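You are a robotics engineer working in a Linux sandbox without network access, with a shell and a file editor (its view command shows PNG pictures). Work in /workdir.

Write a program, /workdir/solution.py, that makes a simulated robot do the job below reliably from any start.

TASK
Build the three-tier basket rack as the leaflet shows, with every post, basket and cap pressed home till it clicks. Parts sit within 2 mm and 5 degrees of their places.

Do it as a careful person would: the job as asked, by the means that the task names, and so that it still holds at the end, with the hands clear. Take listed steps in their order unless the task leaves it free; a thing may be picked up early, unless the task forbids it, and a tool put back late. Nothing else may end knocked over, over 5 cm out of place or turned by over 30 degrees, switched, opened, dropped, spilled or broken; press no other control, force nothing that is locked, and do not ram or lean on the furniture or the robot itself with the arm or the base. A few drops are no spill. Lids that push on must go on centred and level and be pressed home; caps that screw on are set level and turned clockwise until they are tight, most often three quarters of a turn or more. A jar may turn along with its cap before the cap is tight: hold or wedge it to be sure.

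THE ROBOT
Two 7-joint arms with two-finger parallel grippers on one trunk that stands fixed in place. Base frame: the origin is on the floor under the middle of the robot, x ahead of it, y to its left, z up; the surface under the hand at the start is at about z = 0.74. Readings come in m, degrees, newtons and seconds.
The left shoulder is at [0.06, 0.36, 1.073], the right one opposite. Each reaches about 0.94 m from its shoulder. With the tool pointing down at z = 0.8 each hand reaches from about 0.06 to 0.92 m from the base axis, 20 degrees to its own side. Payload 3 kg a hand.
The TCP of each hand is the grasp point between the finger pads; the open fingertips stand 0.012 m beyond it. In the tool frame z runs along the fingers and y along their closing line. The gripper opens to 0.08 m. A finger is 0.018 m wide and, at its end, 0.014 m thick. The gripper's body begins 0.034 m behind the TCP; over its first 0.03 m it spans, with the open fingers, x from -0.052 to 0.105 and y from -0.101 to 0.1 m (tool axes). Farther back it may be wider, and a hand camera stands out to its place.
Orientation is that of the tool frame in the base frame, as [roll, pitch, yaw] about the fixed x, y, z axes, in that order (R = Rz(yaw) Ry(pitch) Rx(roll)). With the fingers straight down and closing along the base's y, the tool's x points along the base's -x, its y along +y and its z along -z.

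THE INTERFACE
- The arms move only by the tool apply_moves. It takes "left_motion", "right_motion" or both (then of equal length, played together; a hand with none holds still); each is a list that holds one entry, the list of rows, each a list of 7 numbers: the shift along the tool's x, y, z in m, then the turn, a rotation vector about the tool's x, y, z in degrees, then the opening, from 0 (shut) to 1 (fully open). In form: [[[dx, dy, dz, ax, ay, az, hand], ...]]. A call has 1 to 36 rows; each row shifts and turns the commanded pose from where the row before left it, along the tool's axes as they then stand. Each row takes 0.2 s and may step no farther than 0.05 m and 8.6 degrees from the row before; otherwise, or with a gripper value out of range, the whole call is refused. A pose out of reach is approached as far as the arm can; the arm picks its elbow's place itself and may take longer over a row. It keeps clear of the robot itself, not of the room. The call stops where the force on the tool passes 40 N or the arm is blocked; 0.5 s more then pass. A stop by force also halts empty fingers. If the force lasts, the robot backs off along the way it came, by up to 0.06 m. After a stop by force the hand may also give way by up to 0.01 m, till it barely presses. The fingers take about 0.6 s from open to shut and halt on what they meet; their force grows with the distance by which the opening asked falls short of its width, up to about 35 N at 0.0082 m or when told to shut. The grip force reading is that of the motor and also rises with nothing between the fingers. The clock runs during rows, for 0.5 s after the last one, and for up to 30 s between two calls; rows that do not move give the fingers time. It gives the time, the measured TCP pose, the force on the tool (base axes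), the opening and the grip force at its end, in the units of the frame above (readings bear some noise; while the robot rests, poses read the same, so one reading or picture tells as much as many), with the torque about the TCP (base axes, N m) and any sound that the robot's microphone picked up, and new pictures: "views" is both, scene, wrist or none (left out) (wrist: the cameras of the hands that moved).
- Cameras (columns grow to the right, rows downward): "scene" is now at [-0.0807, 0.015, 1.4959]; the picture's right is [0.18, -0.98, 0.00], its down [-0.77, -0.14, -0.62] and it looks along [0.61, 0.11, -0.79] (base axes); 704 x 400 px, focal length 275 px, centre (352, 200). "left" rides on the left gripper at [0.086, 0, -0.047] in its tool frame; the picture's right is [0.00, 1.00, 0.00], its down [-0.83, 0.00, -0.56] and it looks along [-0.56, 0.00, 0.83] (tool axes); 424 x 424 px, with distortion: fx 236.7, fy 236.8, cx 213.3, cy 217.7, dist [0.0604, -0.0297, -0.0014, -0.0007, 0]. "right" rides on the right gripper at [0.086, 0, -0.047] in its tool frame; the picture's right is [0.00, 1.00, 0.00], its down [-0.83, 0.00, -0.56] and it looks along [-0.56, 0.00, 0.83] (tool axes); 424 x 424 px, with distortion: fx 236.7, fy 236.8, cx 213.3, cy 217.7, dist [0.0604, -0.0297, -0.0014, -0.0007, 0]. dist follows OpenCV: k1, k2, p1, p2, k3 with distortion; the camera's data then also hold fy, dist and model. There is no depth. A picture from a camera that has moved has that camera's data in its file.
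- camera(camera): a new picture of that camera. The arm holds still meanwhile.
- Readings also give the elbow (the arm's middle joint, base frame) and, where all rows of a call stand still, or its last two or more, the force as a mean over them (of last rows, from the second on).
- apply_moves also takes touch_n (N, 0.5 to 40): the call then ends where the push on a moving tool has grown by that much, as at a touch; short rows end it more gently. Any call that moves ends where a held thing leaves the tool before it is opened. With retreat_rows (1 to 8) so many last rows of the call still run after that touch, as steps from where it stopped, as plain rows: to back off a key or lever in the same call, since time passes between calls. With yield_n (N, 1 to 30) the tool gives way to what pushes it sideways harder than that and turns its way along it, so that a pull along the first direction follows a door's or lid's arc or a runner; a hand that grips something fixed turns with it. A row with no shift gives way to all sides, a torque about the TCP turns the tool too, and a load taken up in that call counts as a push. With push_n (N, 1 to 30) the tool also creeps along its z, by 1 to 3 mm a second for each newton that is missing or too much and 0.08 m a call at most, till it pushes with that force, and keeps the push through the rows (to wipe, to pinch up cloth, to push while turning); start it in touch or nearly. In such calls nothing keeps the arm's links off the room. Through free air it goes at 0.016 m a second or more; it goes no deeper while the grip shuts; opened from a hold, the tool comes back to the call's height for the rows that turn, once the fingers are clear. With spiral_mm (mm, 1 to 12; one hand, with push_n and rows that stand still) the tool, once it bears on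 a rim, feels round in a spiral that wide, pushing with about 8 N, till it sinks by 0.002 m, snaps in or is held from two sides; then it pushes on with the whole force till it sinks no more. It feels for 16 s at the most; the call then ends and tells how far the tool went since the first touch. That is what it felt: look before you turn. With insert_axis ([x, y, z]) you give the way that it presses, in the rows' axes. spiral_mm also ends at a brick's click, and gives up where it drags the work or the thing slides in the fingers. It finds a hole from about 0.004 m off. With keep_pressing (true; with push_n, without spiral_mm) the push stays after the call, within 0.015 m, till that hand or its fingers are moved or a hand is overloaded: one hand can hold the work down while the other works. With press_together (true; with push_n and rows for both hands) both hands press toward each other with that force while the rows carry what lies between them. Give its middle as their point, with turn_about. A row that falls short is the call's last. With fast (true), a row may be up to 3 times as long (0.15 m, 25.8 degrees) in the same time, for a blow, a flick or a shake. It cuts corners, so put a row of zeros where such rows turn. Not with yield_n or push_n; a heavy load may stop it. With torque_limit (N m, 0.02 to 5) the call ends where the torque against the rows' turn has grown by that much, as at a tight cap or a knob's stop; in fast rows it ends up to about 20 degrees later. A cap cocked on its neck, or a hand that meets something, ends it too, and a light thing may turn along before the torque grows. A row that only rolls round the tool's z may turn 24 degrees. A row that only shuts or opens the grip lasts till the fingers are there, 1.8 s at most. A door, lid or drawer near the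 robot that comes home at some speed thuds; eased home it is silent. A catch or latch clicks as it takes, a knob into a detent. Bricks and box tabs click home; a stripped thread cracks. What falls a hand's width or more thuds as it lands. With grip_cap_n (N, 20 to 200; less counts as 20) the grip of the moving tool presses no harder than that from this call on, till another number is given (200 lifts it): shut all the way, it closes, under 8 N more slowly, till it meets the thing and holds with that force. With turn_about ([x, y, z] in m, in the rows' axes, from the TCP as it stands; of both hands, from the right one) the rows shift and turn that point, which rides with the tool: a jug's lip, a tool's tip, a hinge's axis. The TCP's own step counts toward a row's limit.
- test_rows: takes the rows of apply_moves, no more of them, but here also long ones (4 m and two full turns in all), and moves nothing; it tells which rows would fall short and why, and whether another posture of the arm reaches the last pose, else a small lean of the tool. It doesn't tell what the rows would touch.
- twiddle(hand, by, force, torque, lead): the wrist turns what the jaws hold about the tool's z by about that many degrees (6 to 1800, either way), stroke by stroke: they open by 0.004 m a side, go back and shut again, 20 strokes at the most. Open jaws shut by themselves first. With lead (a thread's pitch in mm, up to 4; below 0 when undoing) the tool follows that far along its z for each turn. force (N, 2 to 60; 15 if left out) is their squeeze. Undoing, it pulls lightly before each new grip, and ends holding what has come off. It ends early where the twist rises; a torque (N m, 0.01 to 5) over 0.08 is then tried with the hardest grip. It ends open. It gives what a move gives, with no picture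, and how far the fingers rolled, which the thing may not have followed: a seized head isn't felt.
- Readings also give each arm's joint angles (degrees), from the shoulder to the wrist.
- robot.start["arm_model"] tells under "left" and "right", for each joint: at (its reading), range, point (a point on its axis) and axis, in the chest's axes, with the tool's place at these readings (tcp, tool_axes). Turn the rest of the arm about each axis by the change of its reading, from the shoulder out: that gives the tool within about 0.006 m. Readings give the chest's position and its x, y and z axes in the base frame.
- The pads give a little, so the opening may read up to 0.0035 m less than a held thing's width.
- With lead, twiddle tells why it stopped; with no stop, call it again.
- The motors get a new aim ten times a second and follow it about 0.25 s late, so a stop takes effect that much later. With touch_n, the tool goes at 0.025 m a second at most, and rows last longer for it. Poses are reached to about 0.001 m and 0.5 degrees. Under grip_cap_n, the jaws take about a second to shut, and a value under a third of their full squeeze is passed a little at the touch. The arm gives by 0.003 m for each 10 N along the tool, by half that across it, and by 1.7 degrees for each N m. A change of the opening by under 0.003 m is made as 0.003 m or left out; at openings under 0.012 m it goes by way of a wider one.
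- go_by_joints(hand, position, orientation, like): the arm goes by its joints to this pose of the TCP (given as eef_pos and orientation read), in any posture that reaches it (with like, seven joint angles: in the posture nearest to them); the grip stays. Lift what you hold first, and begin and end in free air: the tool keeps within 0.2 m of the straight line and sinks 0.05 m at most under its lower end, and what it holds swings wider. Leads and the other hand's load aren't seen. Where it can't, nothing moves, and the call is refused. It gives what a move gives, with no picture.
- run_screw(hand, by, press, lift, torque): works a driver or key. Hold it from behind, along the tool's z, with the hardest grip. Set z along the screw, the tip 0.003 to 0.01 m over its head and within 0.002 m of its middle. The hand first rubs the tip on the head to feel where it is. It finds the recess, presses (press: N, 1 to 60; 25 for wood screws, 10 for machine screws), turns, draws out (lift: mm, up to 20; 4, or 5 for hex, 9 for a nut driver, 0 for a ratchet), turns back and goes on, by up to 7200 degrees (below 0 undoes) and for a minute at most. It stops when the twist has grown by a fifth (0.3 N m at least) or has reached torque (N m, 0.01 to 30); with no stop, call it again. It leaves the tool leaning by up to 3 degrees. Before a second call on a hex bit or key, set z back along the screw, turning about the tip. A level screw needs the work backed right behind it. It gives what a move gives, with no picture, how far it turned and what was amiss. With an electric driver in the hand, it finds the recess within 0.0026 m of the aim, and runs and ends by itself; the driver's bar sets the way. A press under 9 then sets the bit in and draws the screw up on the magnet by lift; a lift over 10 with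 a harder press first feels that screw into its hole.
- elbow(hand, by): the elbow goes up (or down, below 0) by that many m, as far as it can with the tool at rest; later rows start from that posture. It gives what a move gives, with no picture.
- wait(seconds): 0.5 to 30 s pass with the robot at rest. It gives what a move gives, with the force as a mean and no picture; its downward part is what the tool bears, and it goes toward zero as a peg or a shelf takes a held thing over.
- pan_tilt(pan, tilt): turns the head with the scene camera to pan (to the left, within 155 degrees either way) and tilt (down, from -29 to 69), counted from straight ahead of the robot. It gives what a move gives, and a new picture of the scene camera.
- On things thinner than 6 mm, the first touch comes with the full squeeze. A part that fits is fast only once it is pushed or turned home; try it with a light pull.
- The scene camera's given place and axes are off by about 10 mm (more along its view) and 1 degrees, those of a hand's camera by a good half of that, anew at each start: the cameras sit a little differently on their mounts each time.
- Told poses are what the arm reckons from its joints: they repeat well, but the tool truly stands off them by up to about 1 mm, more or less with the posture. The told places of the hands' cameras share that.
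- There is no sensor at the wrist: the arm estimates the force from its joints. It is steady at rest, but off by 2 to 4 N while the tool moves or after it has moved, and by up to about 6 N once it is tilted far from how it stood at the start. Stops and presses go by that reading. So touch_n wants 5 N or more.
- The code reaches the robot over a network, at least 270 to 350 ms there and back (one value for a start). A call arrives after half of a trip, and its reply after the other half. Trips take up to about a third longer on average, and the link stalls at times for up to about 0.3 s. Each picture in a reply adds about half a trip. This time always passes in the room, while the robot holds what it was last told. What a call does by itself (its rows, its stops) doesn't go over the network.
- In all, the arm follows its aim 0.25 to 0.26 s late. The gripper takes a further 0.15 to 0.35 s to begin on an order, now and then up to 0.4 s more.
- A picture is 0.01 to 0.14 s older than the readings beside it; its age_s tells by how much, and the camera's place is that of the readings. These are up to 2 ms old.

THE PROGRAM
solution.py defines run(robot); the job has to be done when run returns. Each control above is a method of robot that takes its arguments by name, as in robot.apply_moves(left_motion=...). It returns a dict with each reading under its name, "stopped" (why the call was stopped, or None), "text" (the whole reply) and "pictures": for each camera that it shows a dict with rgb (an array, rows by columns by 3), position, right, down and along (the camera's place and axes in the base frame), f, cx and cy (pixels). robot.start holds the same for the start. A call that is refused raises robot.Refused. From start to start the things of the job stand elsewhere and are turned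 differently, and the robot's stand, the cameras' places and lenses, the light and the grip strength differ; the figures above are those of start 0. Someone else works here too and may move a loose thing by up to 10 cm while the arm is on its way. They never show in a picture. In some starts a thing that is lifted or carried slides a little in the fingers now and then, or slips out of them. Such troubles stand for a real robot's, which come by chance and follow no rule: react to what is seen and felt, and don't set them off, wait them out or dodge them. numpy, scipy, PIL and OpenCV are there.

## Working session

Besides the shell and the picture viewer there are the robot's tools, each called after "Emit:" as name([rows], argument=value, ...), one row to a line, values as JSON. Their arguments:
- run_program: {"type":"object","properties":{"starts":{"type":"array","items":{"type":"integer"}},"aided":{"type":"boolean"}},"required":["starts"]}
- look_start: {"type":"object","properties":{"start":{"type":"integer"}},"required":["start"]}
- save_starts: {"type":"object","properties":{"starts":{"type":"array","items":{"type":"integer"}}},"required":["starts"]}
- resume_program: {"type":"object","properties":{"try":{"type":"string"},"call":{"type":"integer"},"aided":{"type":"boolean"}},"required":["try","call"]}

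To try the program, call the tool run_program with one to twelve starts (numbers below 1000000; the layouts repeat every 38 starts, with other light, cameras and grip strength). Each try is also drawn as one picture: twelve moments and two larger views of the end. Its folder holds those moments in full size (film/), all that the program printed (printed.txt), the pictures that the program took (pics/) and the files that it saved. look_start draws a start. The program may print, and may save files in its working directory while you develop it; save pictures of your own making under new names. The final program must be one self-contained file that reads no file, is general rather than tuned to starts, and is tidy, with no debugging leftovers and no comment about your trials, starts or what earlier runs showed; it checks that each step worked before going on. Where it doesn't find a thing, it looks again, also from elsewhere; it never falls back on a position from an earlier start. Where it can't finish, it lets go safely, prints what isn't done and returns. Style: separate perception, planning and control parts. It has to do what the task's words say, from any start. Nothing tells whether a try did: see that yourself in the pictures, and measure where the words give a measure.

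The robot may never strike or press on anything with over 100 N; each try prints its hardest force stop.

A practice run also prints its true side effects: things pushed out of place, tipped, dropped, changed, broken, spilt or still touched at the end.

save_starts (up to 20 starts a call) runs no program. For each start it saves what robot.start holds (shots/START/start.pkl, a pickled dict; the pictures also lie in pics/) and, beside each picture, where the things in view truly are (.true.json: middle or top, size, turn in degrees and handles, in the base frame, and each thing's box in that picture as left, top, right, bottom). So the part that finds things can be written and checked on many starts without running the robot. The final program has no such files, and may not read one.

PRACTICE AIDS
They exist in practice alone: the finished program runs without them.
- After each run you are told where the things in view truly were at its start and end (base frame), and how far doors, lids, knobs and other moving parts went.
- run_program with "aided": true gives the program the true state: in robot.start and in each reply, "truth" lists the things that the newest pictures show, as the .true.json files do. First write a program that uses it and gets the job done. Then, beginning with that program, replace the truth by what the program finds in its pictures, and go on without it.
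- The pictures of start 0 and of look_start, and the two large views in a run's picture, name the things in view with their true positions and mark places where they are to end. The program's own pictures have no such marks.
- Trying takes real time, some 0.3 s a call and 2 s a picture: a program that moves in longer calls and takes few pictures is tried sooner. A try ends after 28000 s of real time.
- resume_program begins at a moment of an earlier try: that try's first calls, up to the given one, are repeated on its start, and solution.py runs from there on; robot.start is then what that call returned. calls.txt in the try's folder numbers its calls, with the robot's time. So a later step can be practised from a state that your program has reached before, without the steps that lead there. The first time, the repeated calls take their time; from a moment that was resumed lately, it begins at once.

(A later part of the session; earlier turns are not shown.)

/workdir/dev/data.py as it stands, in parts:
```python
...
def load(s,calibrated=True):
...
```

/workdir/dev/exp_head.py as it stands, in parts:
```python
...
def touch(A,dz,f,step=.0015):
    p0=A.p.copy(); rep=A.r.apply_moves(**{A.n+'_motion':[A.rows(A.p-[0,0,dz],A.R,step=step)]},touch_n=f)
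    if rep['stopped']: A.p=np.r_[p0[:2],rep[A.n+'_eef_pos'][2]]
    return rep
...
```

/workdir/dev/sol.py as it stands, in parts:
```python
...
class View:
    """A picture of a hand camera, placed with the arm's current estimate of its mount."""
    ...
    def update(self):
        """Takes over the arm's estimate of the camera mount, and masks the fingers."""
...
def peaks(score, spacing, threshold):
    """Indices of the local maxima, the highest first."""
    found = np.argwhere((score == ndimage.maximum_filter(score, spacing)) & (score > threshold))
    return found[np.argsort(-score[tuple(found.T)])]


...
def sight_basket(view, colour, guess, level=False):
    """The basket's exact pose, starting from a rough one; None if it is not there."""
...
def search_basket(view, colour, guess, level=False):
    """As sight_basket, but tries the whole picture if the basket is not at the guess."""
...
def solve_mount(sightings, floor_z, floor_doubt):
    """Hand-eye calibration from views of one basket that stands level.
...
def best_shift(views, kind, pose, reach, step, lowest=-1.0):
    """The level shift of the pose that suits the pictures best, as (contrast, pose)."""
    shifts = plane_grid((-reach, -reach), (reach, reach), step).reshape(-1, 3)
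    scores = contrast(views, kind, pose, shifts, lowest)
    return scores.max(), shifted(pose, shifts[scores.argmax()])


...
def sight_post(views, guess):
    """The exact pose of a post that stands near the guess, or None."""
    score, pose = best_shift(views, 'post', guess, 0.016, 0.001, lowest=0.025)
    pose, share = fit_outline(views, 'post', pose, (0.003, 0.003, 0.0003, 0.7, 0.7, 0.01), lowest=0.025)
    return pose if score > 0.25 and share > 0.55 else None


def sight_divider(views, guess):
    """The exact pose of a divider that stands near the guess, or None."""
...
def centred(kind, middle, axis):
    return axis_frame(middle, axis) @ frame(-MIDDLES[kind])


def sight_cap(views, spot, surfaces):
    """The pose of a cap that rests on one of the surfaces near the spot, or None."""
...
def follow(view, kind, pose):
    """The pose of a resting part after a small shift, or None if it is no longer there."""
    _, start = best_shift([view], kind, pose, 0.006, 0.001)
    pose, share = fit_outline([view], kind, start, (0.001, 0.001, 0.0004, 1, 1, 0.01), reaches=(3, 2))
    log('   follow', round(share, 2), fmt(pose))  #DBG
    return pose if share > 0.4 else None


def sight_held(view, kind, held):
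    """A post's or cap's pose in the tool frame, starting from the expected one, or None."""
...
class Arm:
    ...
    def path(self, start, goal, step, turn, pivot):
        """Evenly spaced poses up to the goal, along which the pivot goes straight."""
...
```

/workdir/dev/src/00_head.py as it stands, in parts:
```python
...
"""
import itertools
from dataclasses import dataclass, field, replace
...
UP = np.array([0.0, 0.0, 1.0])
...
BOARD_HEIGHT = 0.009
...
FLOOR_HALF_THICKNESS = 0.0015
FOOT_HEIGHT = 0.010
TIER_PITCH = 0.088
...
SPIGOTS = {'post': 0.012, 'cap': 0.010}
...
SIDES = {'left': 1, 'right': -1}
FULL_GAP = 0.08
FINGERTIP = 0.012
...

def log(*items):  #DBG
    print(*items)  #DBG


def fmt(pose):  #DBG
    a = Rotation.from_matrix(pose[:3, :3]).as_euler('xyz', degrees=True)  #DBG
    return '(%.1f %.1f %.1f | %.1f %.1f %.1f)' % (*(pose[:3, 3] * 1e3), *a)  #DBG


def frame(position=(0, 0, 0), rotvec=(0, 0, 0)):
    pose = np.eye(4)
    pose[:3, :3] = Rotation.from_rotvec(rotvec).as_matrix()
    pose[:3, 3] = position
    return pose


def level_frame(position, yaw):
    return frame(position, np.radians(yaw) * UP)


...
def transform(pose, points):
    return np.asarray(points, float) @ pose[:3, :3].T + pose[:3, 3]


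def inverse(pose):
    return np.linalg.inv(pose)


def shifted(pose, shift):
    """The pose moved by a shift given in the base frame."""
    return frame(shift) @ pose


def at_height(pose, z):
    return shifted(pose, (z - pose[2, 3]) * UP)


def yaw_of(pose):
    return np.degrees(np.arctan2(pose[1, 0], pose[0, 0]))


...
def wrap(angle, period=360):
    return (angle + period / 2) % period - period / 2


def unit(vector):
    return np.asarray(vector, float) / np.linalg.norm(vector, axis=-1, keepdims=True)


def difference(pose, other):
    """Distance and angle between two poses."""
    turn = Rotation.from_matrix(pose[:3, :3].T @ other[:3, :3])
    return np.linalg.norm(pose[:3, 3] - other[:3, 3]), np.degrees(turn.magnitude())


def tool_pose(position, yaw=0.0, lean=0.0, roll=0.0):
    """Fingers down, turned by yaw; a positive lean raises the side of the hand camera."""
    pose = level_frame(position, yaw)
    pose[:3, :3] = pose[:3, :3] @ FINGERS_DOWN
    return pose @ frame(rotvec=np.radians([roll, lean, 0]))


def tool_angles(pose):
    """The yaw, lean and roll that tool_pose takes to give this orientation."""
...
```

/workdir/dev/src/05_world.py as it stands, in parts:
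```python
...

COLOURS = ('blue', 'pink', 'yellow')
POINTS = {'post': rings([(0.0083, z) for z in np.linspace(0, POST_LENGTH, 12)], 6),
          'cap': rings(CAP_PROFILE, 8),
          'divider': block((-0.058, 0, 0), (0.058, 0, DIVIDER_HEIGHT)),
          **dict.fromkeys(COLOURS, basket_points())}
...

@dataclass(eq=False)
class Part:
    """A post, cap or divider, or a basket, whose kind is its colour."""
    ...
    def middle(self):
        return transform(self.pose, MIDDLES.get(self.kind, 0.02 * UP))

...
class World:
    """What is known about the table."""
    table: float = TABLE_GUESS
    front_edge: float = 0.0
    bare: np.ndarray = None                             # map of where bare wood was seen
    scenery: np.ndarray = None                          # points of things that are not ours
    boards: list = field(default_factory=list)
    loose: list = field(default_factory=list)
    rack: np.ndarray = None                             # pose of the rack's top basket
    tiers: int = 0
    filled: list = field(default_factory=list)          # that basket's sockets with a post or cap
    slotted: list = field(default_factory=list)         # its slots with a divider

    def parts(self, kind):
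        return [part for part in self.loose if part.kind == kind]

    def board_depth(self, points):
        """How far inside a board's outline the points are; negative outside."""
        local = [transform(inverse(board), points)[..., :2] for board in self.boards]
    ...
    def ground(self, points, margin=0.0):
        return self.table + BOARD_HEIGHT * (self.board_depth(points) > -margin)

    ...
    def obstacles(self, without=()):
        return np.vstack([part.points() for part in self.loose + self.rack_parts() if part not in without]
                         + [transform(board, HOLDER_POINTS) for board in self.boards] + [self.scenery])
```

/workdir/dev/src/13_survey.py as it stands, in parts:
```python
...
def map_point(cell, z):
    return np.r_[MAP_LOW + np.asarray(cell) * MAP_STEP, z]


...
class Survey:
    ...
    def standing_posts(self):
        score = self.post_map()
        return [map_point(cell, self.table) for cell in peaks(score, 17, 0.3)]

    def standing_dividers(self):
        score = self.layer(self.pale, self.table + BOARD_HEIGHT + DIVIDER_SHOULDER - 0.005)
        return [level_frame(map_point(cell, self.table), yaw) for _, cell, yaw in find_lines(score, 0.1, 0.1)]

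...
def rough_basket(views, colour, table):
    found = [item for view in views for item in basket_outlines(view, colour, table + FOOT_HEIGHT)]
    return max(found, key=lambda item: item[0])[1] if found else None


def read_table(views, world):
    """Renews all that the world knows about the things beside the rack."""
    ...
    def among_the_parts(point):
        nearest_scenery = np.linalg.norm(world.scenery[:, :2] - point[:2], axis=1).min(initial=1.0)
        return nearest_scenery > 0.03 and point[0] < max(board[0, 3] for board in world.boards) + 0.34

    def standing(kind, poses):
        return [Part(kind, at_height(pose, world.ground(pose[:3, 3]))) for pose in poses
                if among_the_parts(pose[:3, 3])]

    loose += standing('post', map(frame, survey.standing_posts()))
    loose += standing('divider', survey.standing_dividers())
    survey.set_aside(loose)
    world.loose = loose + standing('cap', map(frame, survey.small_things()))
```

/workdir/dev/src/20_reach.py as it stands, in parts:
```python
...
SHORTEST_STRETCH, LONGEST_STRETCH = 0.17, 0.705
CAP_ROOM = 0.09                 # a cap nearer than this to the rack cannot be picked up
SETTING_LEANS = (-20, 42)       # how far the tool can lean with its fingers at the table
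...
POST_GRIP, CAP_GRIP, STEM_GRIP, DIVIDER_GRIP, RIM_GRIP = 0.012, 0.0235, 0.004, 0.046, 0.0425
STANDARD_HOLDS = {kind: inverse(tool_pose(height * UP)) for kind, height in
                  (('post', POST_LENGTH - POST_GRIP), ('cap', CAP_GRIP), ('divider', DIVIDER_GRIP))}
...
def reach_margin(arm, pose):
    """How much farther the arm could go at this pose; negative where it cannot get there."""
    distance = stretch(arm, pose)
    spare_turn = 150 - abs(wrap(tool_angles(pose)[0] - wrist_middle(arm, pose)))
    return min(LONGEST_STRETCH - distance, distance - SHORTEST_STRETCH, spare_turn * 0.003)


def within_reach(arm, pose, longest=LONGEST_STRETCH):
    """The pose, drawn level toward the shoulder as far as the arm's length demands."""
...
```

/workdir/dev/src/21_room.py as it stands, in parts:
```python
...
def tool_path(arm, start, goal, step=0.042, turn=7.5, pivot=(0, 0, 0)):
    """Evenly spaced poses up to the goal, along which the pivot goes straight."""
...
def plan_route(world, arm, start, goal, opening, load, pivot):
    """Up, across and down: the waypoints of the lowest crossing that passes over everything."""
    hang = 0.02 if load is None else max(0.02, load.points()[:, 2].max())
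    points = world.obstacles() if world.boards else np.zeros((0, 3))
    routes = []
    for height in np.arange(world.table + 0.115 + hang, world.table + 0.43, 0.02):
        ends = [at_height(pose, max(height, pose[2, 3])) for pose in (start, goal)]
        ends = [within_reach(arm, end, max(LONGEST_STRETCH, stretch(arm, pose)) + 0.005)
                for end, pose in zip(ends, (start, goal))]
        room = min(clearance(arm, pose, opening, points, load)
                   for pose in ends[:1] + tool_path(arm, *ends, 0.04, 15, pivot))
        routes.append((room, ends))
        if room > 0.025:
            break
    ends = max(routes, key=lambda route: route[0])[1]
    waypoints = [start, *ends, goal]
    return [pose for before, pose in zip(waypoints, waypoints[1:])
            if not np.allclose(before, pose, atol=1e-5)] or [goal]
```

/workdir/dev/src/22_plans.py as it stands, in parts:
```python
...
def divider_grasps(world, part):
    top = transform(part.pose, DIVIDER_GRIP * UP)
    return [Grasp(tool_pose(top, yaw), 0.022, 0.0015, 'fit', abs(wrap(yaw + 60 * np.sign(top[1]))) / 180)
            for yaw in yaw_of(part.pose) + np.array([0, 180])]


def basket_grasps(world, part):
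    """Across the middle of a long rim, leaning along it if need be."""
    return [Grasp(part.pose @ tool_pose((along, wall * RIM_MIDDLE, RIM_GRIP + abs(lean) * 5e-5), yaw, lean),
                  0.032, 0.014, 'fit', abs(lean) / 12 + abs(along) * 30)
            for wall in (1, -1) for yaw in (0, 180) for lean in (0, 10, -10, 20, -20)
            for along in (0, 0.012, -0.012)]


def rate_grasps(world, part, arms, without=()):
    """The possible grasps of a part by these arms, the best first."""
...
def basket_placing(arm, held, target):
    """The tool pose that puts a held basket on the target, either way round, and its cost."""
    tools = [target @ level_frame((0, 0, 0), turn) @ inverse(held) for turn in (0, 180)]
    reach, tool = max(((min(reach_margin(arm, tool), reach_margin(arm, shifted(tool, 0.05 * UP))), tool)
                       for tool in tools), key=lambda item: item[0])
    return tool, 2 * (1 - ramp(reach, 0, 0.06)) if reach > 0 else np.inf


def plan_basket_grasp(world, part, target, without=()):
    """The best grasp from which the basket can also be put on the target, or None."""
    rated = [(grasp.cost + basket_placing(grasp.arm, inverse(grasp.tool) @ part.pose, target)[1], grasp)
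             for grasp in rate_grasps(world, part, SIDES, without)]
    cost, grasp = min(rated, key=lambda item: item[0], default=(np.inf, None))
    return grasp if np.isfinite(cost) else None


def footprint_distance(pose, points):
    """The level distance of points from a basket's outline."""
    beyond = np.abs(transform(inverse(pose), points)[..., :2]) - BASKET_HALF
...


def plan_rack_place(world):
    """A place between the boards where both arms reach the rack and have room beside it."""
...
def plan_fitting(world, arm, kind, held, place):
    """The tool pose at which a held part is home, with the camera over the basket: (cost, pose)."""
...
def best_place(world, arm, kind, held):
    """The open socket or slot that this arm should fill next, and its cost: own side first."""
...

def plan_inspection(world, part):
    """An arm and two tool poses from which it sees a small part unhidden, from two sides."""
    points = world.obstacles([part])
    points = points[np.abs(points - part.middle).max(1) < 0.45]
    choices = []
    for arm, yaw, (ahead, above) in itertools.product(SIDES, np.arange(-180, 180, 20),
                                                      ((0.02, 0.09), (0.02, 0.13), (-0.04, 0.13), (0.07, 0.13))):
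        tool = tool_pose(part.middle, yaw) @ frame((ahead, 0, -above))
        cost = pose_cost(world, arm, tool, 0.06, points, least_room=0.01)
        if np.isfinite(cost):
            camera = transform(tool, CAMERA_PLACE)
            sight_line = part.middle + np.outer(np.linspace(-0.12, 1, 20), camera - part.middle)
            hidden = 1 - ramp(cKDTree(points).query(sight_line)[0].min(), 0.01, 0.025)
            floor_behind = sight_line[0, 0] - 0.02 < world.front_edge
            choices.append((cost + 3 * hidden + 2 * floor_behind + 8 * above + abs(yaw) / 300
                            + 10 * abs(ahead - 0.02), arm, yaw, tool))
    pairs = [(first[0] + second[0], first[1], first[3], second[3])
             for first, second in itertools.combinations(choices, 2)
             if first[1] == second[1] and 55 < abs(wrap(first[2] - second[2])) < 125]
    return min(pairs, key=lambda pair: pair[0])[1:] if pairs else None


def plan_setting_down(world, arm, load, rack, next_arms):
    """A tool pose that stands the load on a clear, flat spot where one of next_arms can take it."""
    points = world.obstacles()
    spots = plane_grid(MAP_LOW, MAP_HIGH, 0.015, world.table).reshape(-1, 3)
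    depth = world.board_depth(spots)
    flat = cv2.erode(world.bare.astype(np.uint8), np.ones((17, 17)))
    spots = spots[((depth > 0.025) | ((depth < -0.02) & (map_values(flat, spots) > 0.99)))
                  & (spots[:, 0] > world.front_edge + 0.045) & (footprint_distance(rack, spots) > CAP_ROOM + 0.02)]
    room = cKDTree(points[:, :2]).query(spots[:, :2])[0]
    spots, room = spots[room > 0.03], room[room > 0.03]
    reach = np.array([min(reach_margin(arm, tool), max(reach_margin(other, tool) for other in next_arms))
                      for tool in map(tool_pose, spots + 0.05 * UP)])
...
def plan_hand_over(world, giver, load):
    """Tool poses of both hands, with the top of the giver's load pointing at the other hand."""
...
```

```bash
cd /workdir/dev; cat > src/30_arm.py <<'EOF'
# ======================================================================================
# Control: one arm
# ======================================================================================

class Trouble(Exception):
    """A step did not work out as planned."""


class Missing(Trouble):
    """A thing is not where it was thought to be, so the table has to be looked at again."""


class Arm:
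    """Turns target poses into rows, and keeps track of the pose that was last commanded."""

    MAX_ROWS = 36

    def __init__(self, robot, name):
        self.robot, self.name, self.side = robot, name, SIDES[name]
        self.mount = np.zeros(6)
        self.load = None                                # the held part, posed in the tool frame
        self.held_gap = 0.0
        self.clicks = 0
        self.read(robot.start)
        self.aim = self.pose.copy()
        self.opening = min(self.gap, FULL_GAP)

    def read(self, reply):
        self.pose = frame(reply[self.name + '_eef_pos'])
        angles = reply[self.name + '_orientation']
        self.pose[:3, :3] = Rotation.from_euler('xyz', angles, degrees=True).as_matrix()
        self.gap = reply[self.name + '_finger_gap']
        self.stopped = reply['stopped']
        self.clicks += 'snap' in str(reply.get('heard'))
        global CLOCK; CLOCK = reply['clock']  #DBG
        self.joints = reply.get(self.name + '_joint angles'); self.force = reply[self.name + '_ft_force']  #DBG
        if reply.get('heard'): log('   heard', reply['heard'])  #DBG
        if self.stopped and 'as much as was asked' not in self.stopped: log('   STOP', self.stopped, fmt(self.pose), self.gap)  #DBG
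        extra = [l for l in reply['text'].split('\n') if not l.startswith(('clock', 'left', 'right', 'chest', 'head', 'stopped', 'heard', 'truth'))]  #DBG
        if extra and reply['clock'] > 0: log('   TEXT', str(extra)[:300])  #DBG

    def look(self):
        return View(self.robot.camera(camera=self.name)['pictures'][self.name], self)

    def send(self, poses, **options):
        """Plays one row for each pose. False if the robot stopped it."""
        rows = []
        for before, after in zip([self.aim, *poses], poses):
            move = inverse(before) @ after
            rotvec = Rotation.from_matrix(move[:3, :3]).as_rotvec(degrees=True)
            rows.append([*move[:3, 3], *rotvec, self.opening / FULL_GAP])
        for part in np.array_split(np.array(rows), -(-len(rows) // self.MAX_ROWS)):
            self.read(self.robot.apply_moves(**{self.name + '_motion': [part.tolist()]}, **options))
            if self.stopped:
                break
        self.aim = (self.pose if self.stopped else poses[-1]).copy()
        if self.load and self.gap < self.held_gap - min(0.008, 0.6 * self.held_gap):
            kind, self.load = self.load.kind, None
            raise Missing(f'the {name_of(kind)} slipped out of the fingers')
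        return not self.stopped

    def move(self, *goals, step=0.042, pivot=(0, 0, 0)):
        """Goes through the goals in free air."""
        poses = [pose for start, goal in zip([self.aim, *goals], goals)
                 for pose in tool_path(self.name, start, goal, step, pivot=pivot)]
        if not self.send(poses + poses[-1:]):
            raise Trouble(f'the {self.name} arm met something on its way')
        distance, angle = difference(self.aim, self.pose)
        if distance > 0.002 or angle > 1: log('   off', round(distance * 1e3, 1), round(angle, 1), fmt(self.aim), self.joints)  #DBG
        if distance > 0.001 or angle > 0.6:
            self.aim = self.pose.copy()
        if distance > 0.008 or angle > 4:
            raise Trouble(f'the {self.name} arm fell short of its goal')

    def approach(self, goal, pivot=(0, 0, 0)):
        """Comes down onto the goal, making up on the way for what the arm trails its aim by."""
        self.move(shifted(goal, 0.008 * UP), step=0.02, pivot=pivot)
        self.aim = self.pose.copy()
        self.move(goal, step=0.004, pivot=pivot)

    def feel(self, goal, force, step=0.0015):
        """Goes straight to the goal until the push has grown by the force. True at such a touch."""
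        start = self.aim
        if self.send(tool_path(self.name, start, goal, step), touch_n=force):
            return False
        way = unit(goal[:3, 3] - start[:3, 3])
        self.aim = shifted(start, way * (way @ (self.pose[:3, 3] - start[:3, 3])))
        return True

    def push_down(self, depth, force, step=0.0015):
        return self.feel(shifted(self.aim, -depth * UP), force, step)

    def rise(self, height, step=0.02):
        self.move(shifted(self.aim, height * UP), step=step)

    def circle(self, radius, sink=0.001):
        """Rubs lightly round a widening spiral, so that a held part can drop into its seat."""
        centre = shifted(self.aim, -sink * UP)
        self.send([shifted(centre, radius * min(1, 1.2 * u) * np.array([np.cos(a), np.sin(a), 0]))
                   for u, a in zip(np.linspace(0, 1, 31), np.linspace(0, 6 * np.pi, 31))] + [centre])

    def set_opening(self, opening):
        self.opening = opening
        self.send([self.aim] * 3)

    def grip(self, part, width):
        """Shuts the fingers on a part of this width. True if they hold it."""
        self.set_opening(0.0)
        log('   grip', part.kind, self.gap, self.force)  #DBG
        if not max(width - 0.005, 0.0003) < self.gap < width + 0.004:
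            return False
        self.load, self.held_gap = Part(part.kind, inverse(self.pose) @ part.pose), self.gap
        return True

    def release(self):
        """Opens the fingers, and returns the part that they held."""
        part, self.load = Part(self.load.kind, self.pose @ self.load.pose), None
        self.set_opening(self.held_gap + 0.018)
        return part


EOF
cat > src/40_job.py <<'EOF'
# ======================================================================================
# Control: the job
# ======================================================================================

TOUCH, PRESS = 6, 24            # newtons
MOST_TROUBLES = 14


class Builder:
    """Does the leaflet's steps in turn, and picks up from where things are after a trouble."""

    def __init__(self, robot):
        self.world = World()
        self.arms = {name: Arm(robot, name) for name in SIDES}
        self.first_views = [View(robot.start['pictures'][name], arm) for name, arm in self.arms.items()
                            if name in robot.start['pictures']]
        self.calibrated = set()
        self.surveys = 0
        self.surveyed = False

    def build(self):
        """True when the rack is finished."""
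        troubles = 0
        while self.world.next_kind() and troubles < MOST_TROUBLES:
            try:
                self.next_step()
            except Trouble as trouble:
                print(f'Trying again: {trouble}.')
                log('TROUBLE')  #DBG
                troubles += 1
                self.surveyed = self.surveyed and not isinstance(trouble, Missing)
                self.get_clear()
        return not self.world.next_kind()

    def next_step(self):
        kind = self.world.next_kind()
        arm = next((arm for arm in self.arms.values() if arm.load), None)
        if arm:
            self.fit(arm) if arm.load.kind == kind and self.surveyed else self.put_aside(arm)
        elif not self.surveyed:
            self.survey()
        elif self.world.unpressed:
            self.press_basket()
        else:
            self.fetch(kind)

    # ---- Getting about ------------------------------------------------------------------

    def travel(self, arm, goal, pivot=(0, 0, 0)):
        for other in self.arms.values():
            if other is not arm:
                self.park(other)
        self.go(arm, goal, pivot)

    def go(self, arm, goal, pivot=(0, 0, 0)):
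        arm.move(*plan_route(self.world, arm.name, arm.aim, goal, arm.opening, arm.load, pivot), pivot=pivot)

    def park(self, arm):
        place = parking_pose(self.world, arm.name)
        if difference(arm.aim, place)[0] > 0.02:
            self.go(arm, place)

    def get_clear(self):
        """Raises the hands off whatever they were at."""
        for arm in self.arms.values():
            with contextlib.suppress(Trouble):
                height = min(0.08, self.world.table + 0.36 - arm.aim[2, 3])
                if height > 0.01:
                    arm.move(within_reach(arm.name, shifted(arm.aim, height * UP)), step=0.02)

    def view_from(self, arm, pose, opening=0.06):
        if not arm.load:
            arm.opening = opening
        self.travel(arm, within_reach(arm.name, pose))
        return arm.look()

    # ---- Looking ------------------------------------------------------------------------

    def survey(self):
        """Looks over the whole table from above; at first, also calibrates the cameras."""
        world, views, self.first_views = self.world, self.first_views, []
        self.surveys += 1
        if not world.boards:
            views += [self.view_from(arm, opening_view(world, arm.name, self.surveys), FULL_GAP)
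                      for arm in self.arms.values()]
        area = work_area(world, views)
        if area is None:
            raise Missing('the baskets were not found')
        for arm in self.arms.values():
            views += [self.view_from(arm, pose, FULL_GAP) for pose in survey_views(world, arm.name, area, self.surveys)]
            if arm.name not in self.calibrated:
                self.calibrate(arm, rough_basket(views, 'blue', world.table))
        for view in views:
            view.update()
        read_table(views, world)
        log('survey', {k: len(world.parts(k)) for k in POINTS}, 'table', round(world.table, 4), 'edge', world.front_edge)  #DBG
        import pickle; pickle.dump((world, [(v.arm.name, v.arm.mount, v.rgb.astype(np.uint8), v.told, v.focal, v.centre, v.distortion, v.tool, v.gap) for v in views]), open(f'survey{self.surveys}.pkl', 'wb'))  #DBG
        if not world.boards:
            raise Missing('the boards with the parts were not found')
        self.surveyed = True

    def calibrate(self, arm, guess):
        """Finds how the hand camera really sits, from views of the blue basket's floor."""
        if guess is None:
            raise Missing('the blue basket was not found')
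        sightings = []
        for pose in calibration_views(arm.name, guess):
            arm.opening = FULL_GAP
            arm.move(pose) if sightings else self.travel(arm, pose)
            sighting = search_basket(arm.look(), 'blue', guess)
            if sighting:
                sightings.append(sighting)
                guess = level_frame((*sighting.pose[:2, 3], guess[2, 3]), yaw_of(sighting.pose))
        if len(sightings) < 4:
            raise Missing('the blue basket was not seen well enough')
        mount, pose, miss = solve_mount(sightings, self.world.table + FOOT_HEIGHT, 0.003 if self.calibrated else 0.01)
        log('calibrated', arm.name, len(sightings), round(miss, 2), mount.round(4), fmt(pose))  #DBG
        if miss > 1.5:
            raise Missing('the blue basket moved while it was looked at')
        share = 0.5 if self.calibrated else 1.0
        self.world.table += share * (pose[2, 3] - FOOT_HEIGHT - self.world.table)
        arm.mount = mount
        self.calibrated.add(arm.name)

    def locate(self, part, views):
        """Renews a loose part's pose from views taken close to it."""
        pose = sight_loose(self.world, part, views)
        log('   locate', part.kind, fmt(part.pose), '->', pose is not None and fmt(pose))  #DBG
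        if pose is None:
            self.world.doubted.append(part)
            raise Missing(f'the {name_of(part.kind)} is not where it was')
        part.pose, part.inspected = pose, True

    def inspect(self, part):
        """Looks at a part from where its pose shows best."""
        plan = plan_inspection(self.world, part)
        if plan is None:
            self.world.doubted.append(part)
            raise Missing(f'the {name_of(part.kind)} cannot be looked at')
        name, poses = plan
        self.locate(part, [self.view_from(self.arms[name], pose) for pose in poses])

    def locate_rack(self, view):
        """Renews the rack's pose. True if the rack had stayed about where it was."""
        before = self.world.rack
        sighting = search_basket(view, COLOURS[self.world.tiers - 1], before, level=True)
        if sighting is None:
            raise Trouble('the rack was not seen')
        self.world.rack = sighting.pose
        log('   rack', len(sighting.holes), fmt(sighting.pose))  #DBG
        distance, angle = difference(before, sighting.pose)
        return distance < 0.015 and angle < 8

    def locate_load(self, arm, view):
        pose = sight_load(view, arm.load)
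        if pose is None:
            log('   load not seen')  #DBG
        else:
            arm.load.pose = pose

    # ---- Picking up and putting down ----------------------------------------------------

    def fetch(self, kind):
        """Gets the next part into a hand, or first moves a cap that is in the rack's way."""
        world = self.world
        if kind == 'blue':
            world.site = plan_rack_place(world) if world.site is None else world.site
            in_the_way = caps_in_the_way(world)
            log('site', fmt(world.site), 'caps in the way', len(in_the_way))  #DBG
            if in_the_way:
                return self.put_aside(self.pick_up(in_the_way[0])[0])
        part = choose_part(world, kind)
        if part is None:
            world.doubted.clear()
            raise Missing(f'no {name_of(kind)} was found')
        arm, purpose = self.pick_up(part)
        if purpose != 'fit':
            self.put_aside(arm)

    def pick_up(self, part):
        """Takes a part. Returns the arm that holds it, and whether it is held ready to fit."""
        world = self.world
        log('pick', part.kind, fmt(part.pose))  #DBG
        if needs_inspection(part):
            self.inspect(part)
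        for _ in range(3):
            planned = plan_grasp(world, part)
            if planned is None:
                world.doubted.append(part)
                raise Missing(f'the {name_of(part.kind)} cannot be grasped')
            arm = self.arms[planned.arm]
            log('   grasp', planned.arm, planned.purpose, round(planned.cost, 2), tool_angles(planned.tool).round(), round(reach_margin(planned.arm, planned.tool), 3))  #DBG
            self.locate(part, [self.view_from(arm, planned.tool @ frame((0, 0, -HOVER)), planned.opening)])
            grasp = follow_grasp(world, part, planned)
            if grasp:
                break
        else:
            raise Missing(f'the {name_of(part.kind)} does not stay in place')
        arm.move(grasp.tool @ frame((0, 0, -0.036)))
        if arm.feel(grasp.tool, 8, step=0.004):
            log('   touched at', fmt(inverse(grasp.tool) @ arm.pose))  #DBG
        if difference(arm.pose, grasp.tool)[0] > 0.004 or not arm.grip(part, grasp.width):
            arm.set_opening(grasp.opening)
            raise Missing(f'the fingers missed the {name_of(part.kind)}')
        world.loose.remove(part)
        if part.kind in SPIGOTS:
            arm.load.pose = between_the_pads(arm.load)
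        arm.rise(0.025, step=0.01)
        if grasp.purpose == 'hand over':
            arm = self.hand_over(arm)
        return arm, grasp.purpose

    def hand_over(self, giver):
        """Turns a part round by passing it to the other hand."""
        taker = next(arm for arm in self.arms.values() if arm is not giver)
        kind = giver.load.kind
        offer, take = plan_hand_over(self.world, giver.name, giver.load)
        self.travel(giver, offer)
        self.locate_load(giver, giver.look())
        offer, take = plan_hand_over(self.world, giver.name, giver.load)
        giver.move(offer)
        taker.opening = 0.04
        self.go(taker, take @ frame((0, 0, -0.12)))
        taker.move(take @ frame((0, 0, -0.035)))
        taker.look()  #DBG
        taker.feel(take, 8, step=0.004)
        held = taker.grip(Part(kind, giver.pose @ giver.load.pose), WIDTHS[kind])
        if held:
            taker.load.pose = between_the_pads(taker.load)
            giver.release()
        else:
            taker.set_opening(0.04)
        for arm in (giver, taker) if held else (taker,):
            arm.move(arm.aim @ frame((0, 0, -0.12)))
        if not held:
            raise Trouble(f'the other hand missed the {name_of(kind)}')
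        return taker

    def put_aside(self, arm):
        """Stands the held part on a clear spot."""
        if arm.load.kind in SPIGOTS:
            self.locate_load(arm, arm.look())
        tool = plan_setting_down(self.world, arm.name, arm.load)
        if tool is None:
            raise Trouble(f'there is no room to put the {name_of(arm.load.kind)} down')
        log('put aside', arm.name, fmt(tool @ arm.load.pose), tool_angles(tool).round())  #DBG
        self.world.loose.append(self.set_down(arm, tool))

    def set_down(self, arm, tool):
        self.travel(arm, shifted(tool, 0.012 * UP))
        arm.push_down(0.016, TOUCH)
        log('   down at', fmt(inverse(tool) @ arm.pose))  #DBG
        part = arm.release()
        arm.move(arm.aim @ frame((0, 0, -0.04)), step=0.02)
        return part

    # ---- Fitting ------------------------------------------------------------------------

    def fit(self, arm):
        kind = arm.load.kind
        log('fit', kind, arm.name)  #DBG
        if kind == 'blue':
            self.lay_base(arm)
        elif kind in COLOURS:
            self.stack_basket(arm)
        elif kind == 'divider':
            self.slot_divider(arm)
        else:
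            self.plug_in(arm)

    def lay_base(self, arm):
        world = self.world
        self.locate_load(arm, arm.look())
        tool, _ = basket_placing(arm.name, arm.load.pose, world.site)
        basket = self.set_down(arm, tool)
        world.add_tier(basket.pose)
        arm.rise(0.04)
        self.locate_rack(arm.look())

    def hover_over(self, arm, place, height):
        """Brings the held part over its place, and measures both in one picture."""
        for _ in range(3):
            cost, home = plan_fitting(self.world, arm.name, arm.load.kind, arm.load.pose, place)
            if not np.isfinite(cost):
                break
            view = self.view_from(arm, shifted(home, height * UP))
            self.locate_load(arm, view)
            if self.locate_rack(view):
                return refit(self.world, arm.load, place, home)
        raise Trouble(f'the place of the {name_of(arm.load.kind)} is out of reach')

    def seek_seat(self, arm, home, entry):
        """Lowers the held part until it has entered its seat, which begins `entry` above home."""
        arm.approach(shifted(home, (entry + 0.004) * UP))
        for radius in (0.0018, 0.0028, None):
            arm.feel(at_height(arm.aim, home[2, 3] - 0.003), TOUCH)
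            log('   poke', fmt(inverse(home @ arm.load.pose) @ arm.pose @ arm.load.pose), arm.force)  #DBG
            if arm.pose[2, 3] < home[2, 3] + entry - 0.004:
                return True
            if radius:
                arm.circle(radius)
        return False

    def plug_in(self, arm):
        """Puts the held post or cap into a socket and presses it home."""
        world, kind = self.world, arm.load.kind
        cost, socket = best_place(world, arm.name, kind, arm.load.pose)
        if not np.isfinite(cost):
            return self.put_aside(arm)
        for _ in range(3):
            home = self.hover_over(arm, socket, 0.04 if kind == 'post' else 0.085)
            clicks = arm.clicks
            if self.seek_seat(arm, home, SPIGOTS[kind]):
                break
            arm.rise(0.02)
        else:
            self.put_aside(arm)
            raise Trouble(f'the {kind} does not enter its socket')
        for force in (PRESS - 4, PRESS + 6):
            if arm.clicks == clicks:
                arm.push_down(0.03, force, step=0.002)
                log('   press', force, fmt(inverse(home @ arm.load.pose) @ arm.pose @ arm.load.pose), arm.gap)  #DBG
        if arm.clicks == clicks:
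            arm.rise(0.03)
            raise Trouble(f'the {kind} did not click')
        arm.release()
        world.filled.append(socket)
        arm.rise(0.04)

    def stack_basket(self, arm):
        """Sets the held basket onto the four posts."""
        world = self.world
        for _ in range(4):
            home = self.hover_with_basket(arm)
            if self.seek_seat(arm, home, 0.0105):
                break
            arm.rise(0.02)
        else:
            raise Trouble(f'the {name_of(arm.load.kind)} does not go onto the posts')
        world.add_tier(arm.release().pose)
        world.unpressed = True
        arm.rise(0.05)

    def hover_with_basket(self, arm):
        """Measures the held basket and the one below in one picture; gives the tool's pose at home."""
        world = self.world
        for _ in range(3):
            home, _ = basket_placing(arm.name, arm.load.pose, world.next_tier())
            view = self.view_from(arm, peeking_pose(home, arm.load))
            self.locate_load(arm, view)
            log('   held', fmt(arm.load.pose))  #DBG
            if self.locate_rack(view):
                home, _ = basket_placing(arm.name, arm.load.pose, world.next_tier())
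                arm.move(shifted(home, 0.03 * UP))
                return home
        raise Trouble('the rack does not stay in place')

    def press_basket(self):
        """Presses the top basket home in the middle of its floor, with shut fingers."""
        world = self.world
        name, tool = plan_pressing(world, [arm.name for arm in sorted(self.arms.values(), key=lambda arm: abs(arm.aim[1, 3]))])
        arm = self.arms[name]
        if not self.locate_rack(self.view_from(arm, shifted(tool, 0.11 * UP), 0.0)):
            return
        clicks = arm.clicks
        arm.move(shifted(plan_pressing(world, [name])[1], 0.012 * UP))
        for force in (PRESS, PRESS + 8):
            if arm.clicks == clicks:
                arm.push_down(0.045, force, step=0.002)
                log('   press basket', force, fmt(arm.pose))  #DBG
        arm.rise(0.1, step=0.04)
        if arm.clicks == clicks:
            raise Trouble(f'the {name_of(COLOURS[world.tiers - 1])} did not click')
        world.unpressed = False

    def slot_divider(self, arm):
        """Slides the held divider down its slots."""
        world = self.world
        cost, slot = best_place(world, arm.name, 'divider', arm.load.pose)
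        for _ in range(3):
            home = self.hover_over(arm, slot, 0.075)
            arm.approach(shifted(home, 0.042 * UP))
            for radius in (0.0015, 0.0025, None):
                arm.feel(at_height(arm.aim, home[2, 3] - 0.004), TOUCH, step=0.002)
                log('   poke', fmt(inverse(home @ arm.load.pose) @ arm.pose @ arm.load.pose), arm.force)  #DBG
                if arm.pose[2, 3] < home[2, 3] + 0.002:
                    arm.look()  #DBG
                    arm.release()
                    world.slotted.append(slot)
                    arm.rise(0.06)
                    arm.look()  #DBG
                    return
                if radius:
                    arm.circle(radius)
            arm.look()  #DBG
            arm.rise(0.045)
        raise Trouble('the divider does not go into its slots')

    def finish(self):
        """Lets go of anything that is still held, and takes the hands away."""
        for arm in self.arms.values():
            with contextlib.suppress(Trouble):
                if arm.load:
                    self.put_aside(arm)
            with contextlib.suppress(Trouble):
                self.park(arm)


def run(robot):
    builder = Builder(robot)
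    global BUILDER; BUILDER = builder  #DBG
    try:
        builder.build()
    except robot.Refused as refusal:
        print(f'The robot refused a call: {refusal}')
    builder.finish()
    left_to_do = builder.world.left_to_do()
    print('Not done: ' + ', '.join(left_to_do) + '.' if left_to_do else 'The rack is built.')
EOF
python3 - <<'EOF'
import re
def sub(p,a,b,n=1):
    s=open(p).read(); assert s.count(a)>=1,(p,a); open(p,'w').write(s.replace(a,b) if n==0 else s.replace(a,b,n))
sub('src/00_head.py','import itertools','import contextlib\nimport itertools')
sub('src/00_head.py','''def log(*items):  #DBG
    print(*items)  #DBG''','''CLOCK = 0  #DBG


def log(*items):  #DBG
    open('log.txt', 'a').write(' '.join(['%5.0f' % CLOCK, *map(str, items)]) + '\\n')  #DBG''')
sub('src/05_world.py','''    rack: np.ndarray = None                             # pose of the rack's top basket
    tiers: int = 0
''','''    doubted: list = field(default_factory=list)         # finds that a closer look did not bear out
    site: np.ndarray = None                             # where the rack is to be built
    rack: np.ndarray = None                             # pose of the rack's top basket
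    tiers: int = 0
    unpressed: bool = False                             # that basket has not clicked yet
''')
sub('src/05_world.py','''    def parts(self, kind):''','''    def left_to_do(self):
        """The kinds of the parts that are not home yet, in the leaflet's order."""
        done = max(0, 5 * self.tiers - 4) + len(self.filled) + len(self.slotted) - self.unpressed
        return LEAFLET[done:]

    def next_kind(self):
        return next(iter(self.left_to_do()), None)

    def next_tier(self):
        return shifted(self.rack, TIER_PITCH * UP) if self.tiers else self.site

    def add_tier(self, pose):
        height = self.table + FOOT_HEIGHT + self.tiers * TIER_PITCH
        self.rack = level_frame((*pose[:2, 3], height), yaw_of(pose))
        self.tiers, self.filled = self.tiers + 1, []

    def parts(self, kind):''')
sub('src/05_world.py',"COLOURS = ('blue', 'pink', 'yellow')\n","COLOURS = ('blue', 'pink', 'yellow')\nLEAFLET = ['blue'] + 4 * ['post'] + ['pink'] + 4 * ['post'] + ['yellow'] + 4 * ['cap'] + 2 * ['divider']\n")
sub('src/05_world.py',"@dataclass(eq=False)\nclass Part","def name_of(kind):\n    return kind + ' basket' if kind in COLOURS else kind\n\n\n@dataclass(eq=False)\nclass Part")
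sub('src/13_survey.py','''        return [map_point(cell, self.table) for cell in peaks(score, 17, 0.3)]''','''        fits = [best_shift(self.views, 'post', frame(map_point(cell, self.table + BOARD_HEIGHT)), 0.004, 0.002, 0.025)
                for cell in peaks(score, 17, 0.25)]
        log('   posts', [round(float(fit[0]), 2) for fit in fits])  #DBG
        return [pose for quality, pose in fits if quality > 0.38]''')
sub('src/13_survey.py',"standing('post', map(frame, survey.standing_posts()))","standing('post', survey.standing_posts())")
sub('src/13_survey.py','''        return [Part(kind, at_height(pose, world.ground(pose[:3, 3]))) for pose in poses
                if among_the_parts(pose[:3, 3])]''','''        parts = [Part(kind, at_height(pose, world.ground(pose[:3, 3]))) for pose in poses]
        doubted = np.array([part.middle for part in world.doubted if part.kind == kind]).reshape(-1, 3)
        return [part for part in parts if among_the_parts(part.middle)
                and np.linalg.norm(doubted - part.middle, axis=1).min(initial=1.0) > 0.015]''')
sub('src/13_survey.py',"standing('divider', survey.standing_dividers())","standing('divider', survey.standing_dividers())[:2 - len(world.slotted)]")
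s=open('src/13_survey.py').read()
s+='''def sight_loose(world, part, views):
    """The exact pose of a loose part from views close to it, or None."""
    view = views[-1]
    if part.kind in COLOURS:
        sighting = search_basket(view, part.kind, part.pose)
        return sighting and sighting.pose
    if part.kind == 'post':
        return sight_post(views, part.pose)
    if part.kind == 'divider':
        return follow_divider(view, part.pose) if part.inspected else sight_divider(views, part.pose)
    if part.inspected:
        return follow(view, 'cap', part.pose)
    return sight_cap(views, part.middle, {float(world.ground(part.middle, margin)) for margin in (0.02, -0.02)})


def sight_load(view, load):
    """The pose of a held part in the tool frame, or None."""
    if load.kind in COLOURS:
        sighting = sight_basket(view, load.kind, view.tool @ load.pose)
        return sighting and inverse(view.tool) @ sighting.pose
    return load.pose if load.kind == 'divider' else sight_held(view, load.kind, load.pose)


def follow_divider(view, pose):
    return pose


'''
open('src/13_survey.py','w').write(s)

# planning additions
sub('src/20_reach.py',"CAP_ROOM = 0.09 ","HOVER = 0.07                    # how far short of a grasp the last look is taken\nCAP_ROOM = 0.09 ")
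sub('src/20_reach.py',"STANDARD_HOLDS =","WIDTHS = {'post': 0.0162, 'cap': 0.0205, 'stem': 0.0132, 'divider': 0.0015, 'rim': 0.014}\nSTANDARD_HOLDS =")
s=open('src/22_plans.py').read()
for a,b in(("0.0162","WIDTHS['post']"),("0.0205","WIDTHS['cap']"),("0.0132","WIDTHS['stem']"),("0.022, 0.0015","0.022, WIDTHS['divider']"),("0.032, 0.014","0.032, WIDTHS['rim']")): s=s.replace(a,b)
s=s.replace('''def plan_inspection(world, part):
    """An arm and two tool poses from which it sees a small part unhidden, from two sides."""
''','''def needs_inspection(part):
    return not part.inspected and part.kind in ('cap', 'divider')


def plan_inspection(world, part):
    """An arm and its tool poses: one facing a divider, or two that see a cap unhidden."""
    if part.kind == 'divider':
        arm = max(SIDES, key=lambda arm: SIDES[arm] * part.middle[1])
        return arm, [tool_pose(part.pose[:3, 3] + 0.125 * UP, wrap(yaw_of(part.pose) + 90, 180))]
''')
s=s.replace('''    return min(pairs, key=lambda pair: pair[0])[1:] if pairs else None''','''    return min(pairs, key=lambda pair: pair[0])[1:] if pairs else None''').replace("first[1], first[3], second[3])","first[1], [first[3], second[3]])")
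s=s.replace('''def plan_setting_down(world, arm, load, rack, next_arms):
    """A tool pose that stands the load on a clear, flat spot where one of next_arms can take it."""
    points = world.obstacles()
''','''def plan_setting_down(world, arm, load):
    """A tool pose that stands the load on a clear, flat spot from where it can be fitted."""
    points = world.obstacles()
    rack = world.rack if world.tiers else world.site
    next_arms = fitting_arms(world, load.kind) or SIDES
''')
s+='''def fitting_arms(world, kind):
    """The arms that reach an open place for this kind of part; both, if its turn has not come."""
    if kind != world.next_kind() or kind in COLOURS:
        return list(SIDES)
    return [arm for arm in SIDES if np.isfinite(best_place(world, arm, kind, STANDARD_HOLDS[kind])[0])]


def plan_grasp(world, part):
    """The grasp that brings a part nearest to being fitted, or None."""
    if part.kind in COLOURS:
        return plan_basket_grasp(world, part, world.next_tier())
    grasps = rate_grasps(world, part, SIDES)
    if part.kind == world.next_kind():
        costs = {arm: min(20, best_place(world, arm, part.kind, STANDARD_HOLDS[part.kind])[0]) for arm in SIDES}
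        grasps = [replace(grasp, cost=grasp.cost + 0.3 * costs[grasp.arm] * (grasp.purpose == 'fit'))
                  for grasp in grasps]
    return min(grasps, key=lambda grasp: grasp.cost, default=None)


def follow_grasp(world, part, planned):
    """The grasp nearest to the planned one for the part's renewed pose; None if that is far off."""
    choices = [(*difference(grasp.tool, planned.tool), grasp) for grasp in rate_grasps(world, part, [planned.arm])]
    return min((choice for choice in choices if choice[0] < 0.025 and choice[1] < 12),
               key=lambda choice: choice[0] + 0.002 * choice[1], default=[None])[-1]


def choose_part(world, kind):
    """The loose part to take next: an easy one, and of the posts first those beside the pink basket."""
    parts = world.parts(kind)
    if kind in COLOURS:
        return next(iter(parts), None)
    ahead = [plan_basket_grasp(world, basket, world.next_tier(), parts) for basket in world.parts('pink')]

    def cost(part):
        grasp = plan_grasp(world, part)
        nearness = [10 * min(0.3, np.linalg.norm(part.middle - later.tool[:3, 3])) for later in ahead if later]
        return (grasp.cost if grasp else 50) + sum(nearness) - 2 * part.inspected

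    return min(parts, key=cost, default=None)


def caps_in_the_way(world):
    """The caps that lie too near the rack's site, the easiest to take first."""
    caps = [cap for cap in world.parts('cap') if footprint_distance(world.site, cap.middle) < CAP_ROOM]
    return sorted(caps, key=lambda cap: getattr(plan_grasp(world, cap), 'cost', 50))


def between_the_pads(load):
    """A gripped post's or cap's pose in the tool frame, once the flat pads have lined it up."""
    axis = unit(load.pose[:3, 2] * [1, 0, 1])
    return centred(load.kind, load.middle * [1, 0, 1], axis)


def refit(world, load, place, tool):
    """The tool pose nearest to the given one at which the load is home."""
    seat = world.seat(load.kind, place)
    turn = yaw_of(inverse(seat) @ tool @ load.pose)
    if load.kind == 'divider':
        turn -= wrap(turn, 180)
    return seat @ level_frame((0, 0, 0), turn) @ inverse(load.pose)


def peeking_pose(home, load):
    """Above a basket's home and to the side, so that the camera also sees the floor below."""
    return shifted(home, 0.035 * UP + 0.075 * unit(home[:3, :3] @ (load.pose[:3, 3] * [0, 1, 0])) * [1, 1, 0])


def plan_pressing(world, arms):
    """The first arm that can press on the top basket's floor, and its tool pose at the touch."""
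    point = transform(world.rack, (FLOOR_HALF_THICKNESS + FINGERTIP) * UP)
    tool = tool_pose(point, wrap(yaw_of(world.rack) + 90, 180))
    return next((arm for arm in arms if reach_margin(arm, shifted(tool, 0.05 * UP)) > 0.02),
                max(arms, key=lambda arm: reach_margin(arm, tool))), tool


def parking_pose(world, arm):
    return tool_pose((0.36, 0.5 * SIDES[arm], world.table + 0.38))


def opening_view(world, arm, attempt):
    """A tool pose that overlooks one side of the table; each attempt takes another."""
    x, y = ((0.52, 0.2), (0.36, 0.28), (0.6, 0.42))[attempt % 3]
    return tool_pose((x, y * SIDES[arm], world.table + 0.38))


def work_area(world, views):
    """The point between the two dividers' places, or None if nothing was found to go by."""
    if world.boards:
        return np.mean([board[:2, 3] for board in world.boards], 0)
    found = [rough_basket(views, colour, world.table) for colour in COLOURS[1:]]
    found = [pose[:2, 3] for pose in found if pose is not None]
    if not found:
        return None
    x, y = np.mean(found, 0)
    return np.array([x - 0.21, y if len(found) == 2 else y - 0.3 * np.sign(y)])


def survey_views(world, arm, area, attempt):
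    """Tool poses high over one side of the work area, a little different at each attempt."""
    offset = (0.03, 0.0, -0.03)[attempt % 3]
    return [tool_pose((max(0.3, area[0] + x + offset), area[1] + (y + offset) * SIDES[arm], world.table + 0.38), 0, lean)
            for x, y, lean in ((-0.04, 0.5, 10), (0.15, 0.4, 0), (-0.06, 0.28, 10), (-0.04, 0.08, 10), (0.15, 0.12, 0))]


def calibration_views(arm, basket):
    """Tool poses that look at a basket from different sides."""
    return [within_reach(arm, tool_pose(basket[:3, 3], yaw * SIDES[arm], lean) @ frame((0, 0, -0.17)))
            for yaw, lean in ((40, 15), (0, 0), (-45, 25), (-90, 0), (-120, 25), (-165, 10))]


'''
open('src/22_plans.py','w').write(s)
sub('src/21_room.py',"    points = world.obstacles() if world.boards else np.zeros((0, 3))\n    routes = []\n    for height in np.arange(world.table + 0.115 + hang,","    points = world.obstacles() if world.boards else np.zeros((0, 3))\n    routes = []\n    for height in np.arange(world.table + (0.115 if world.boards else 0.2) + hang,")
EOF
python3 build.py; python3 -c "import sys; sys.path.insert(0,'/workdir/dev'); import sol"; cat /workdir/shots/0/pics/000_scene.true.json | head -c 900
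```

```text
{"time_s": 0.0, "things": [{"name": "footed blue basket", "centre": [0.523, 0.118, 0.767], "size": [0.232, 0.148, 0.054], "yaw": 6.0, "tilt": 0, "foot_top_z": [0.74, 0.794], "box": [327, 158, 374, 220]}, {"name": "white basket divider", "centre": [0.436, 0.405, 0.774], "size": [0.116, 0.002, 0.05], "yaw": -90.0, "tilt": 0, "foot_top_z": [0.749, 0.799], "box": [246, 190, 280, 201]}, {"name": "white basket divider", "centre": [0.447, -0.202, 0.774], "size": [0.116, 0.002, 0.05], "yaw": -91.0, "tilt": 0, "foot_top_z": [0.749, 0.799], "box": [430, 211, 469, 222]}, {"name": "pink basket", "centre": [0.614, 0.348, 0.772], "size": [0.232, 0.148, 0.046], "yaw": 96.0, "tilt": 0, "foot_top_z": [0.749, 0.795], "box": [258, 142, 328, 177]}, {"name": "yellow basket", "centre": [0.666, -0.257, 0.772], "size": [0.232, 0.148, 0.046], "yaw": 142.0, "tilt": 0, "foot_top_z": [0.749, 0.795], "box": [426, 14
```

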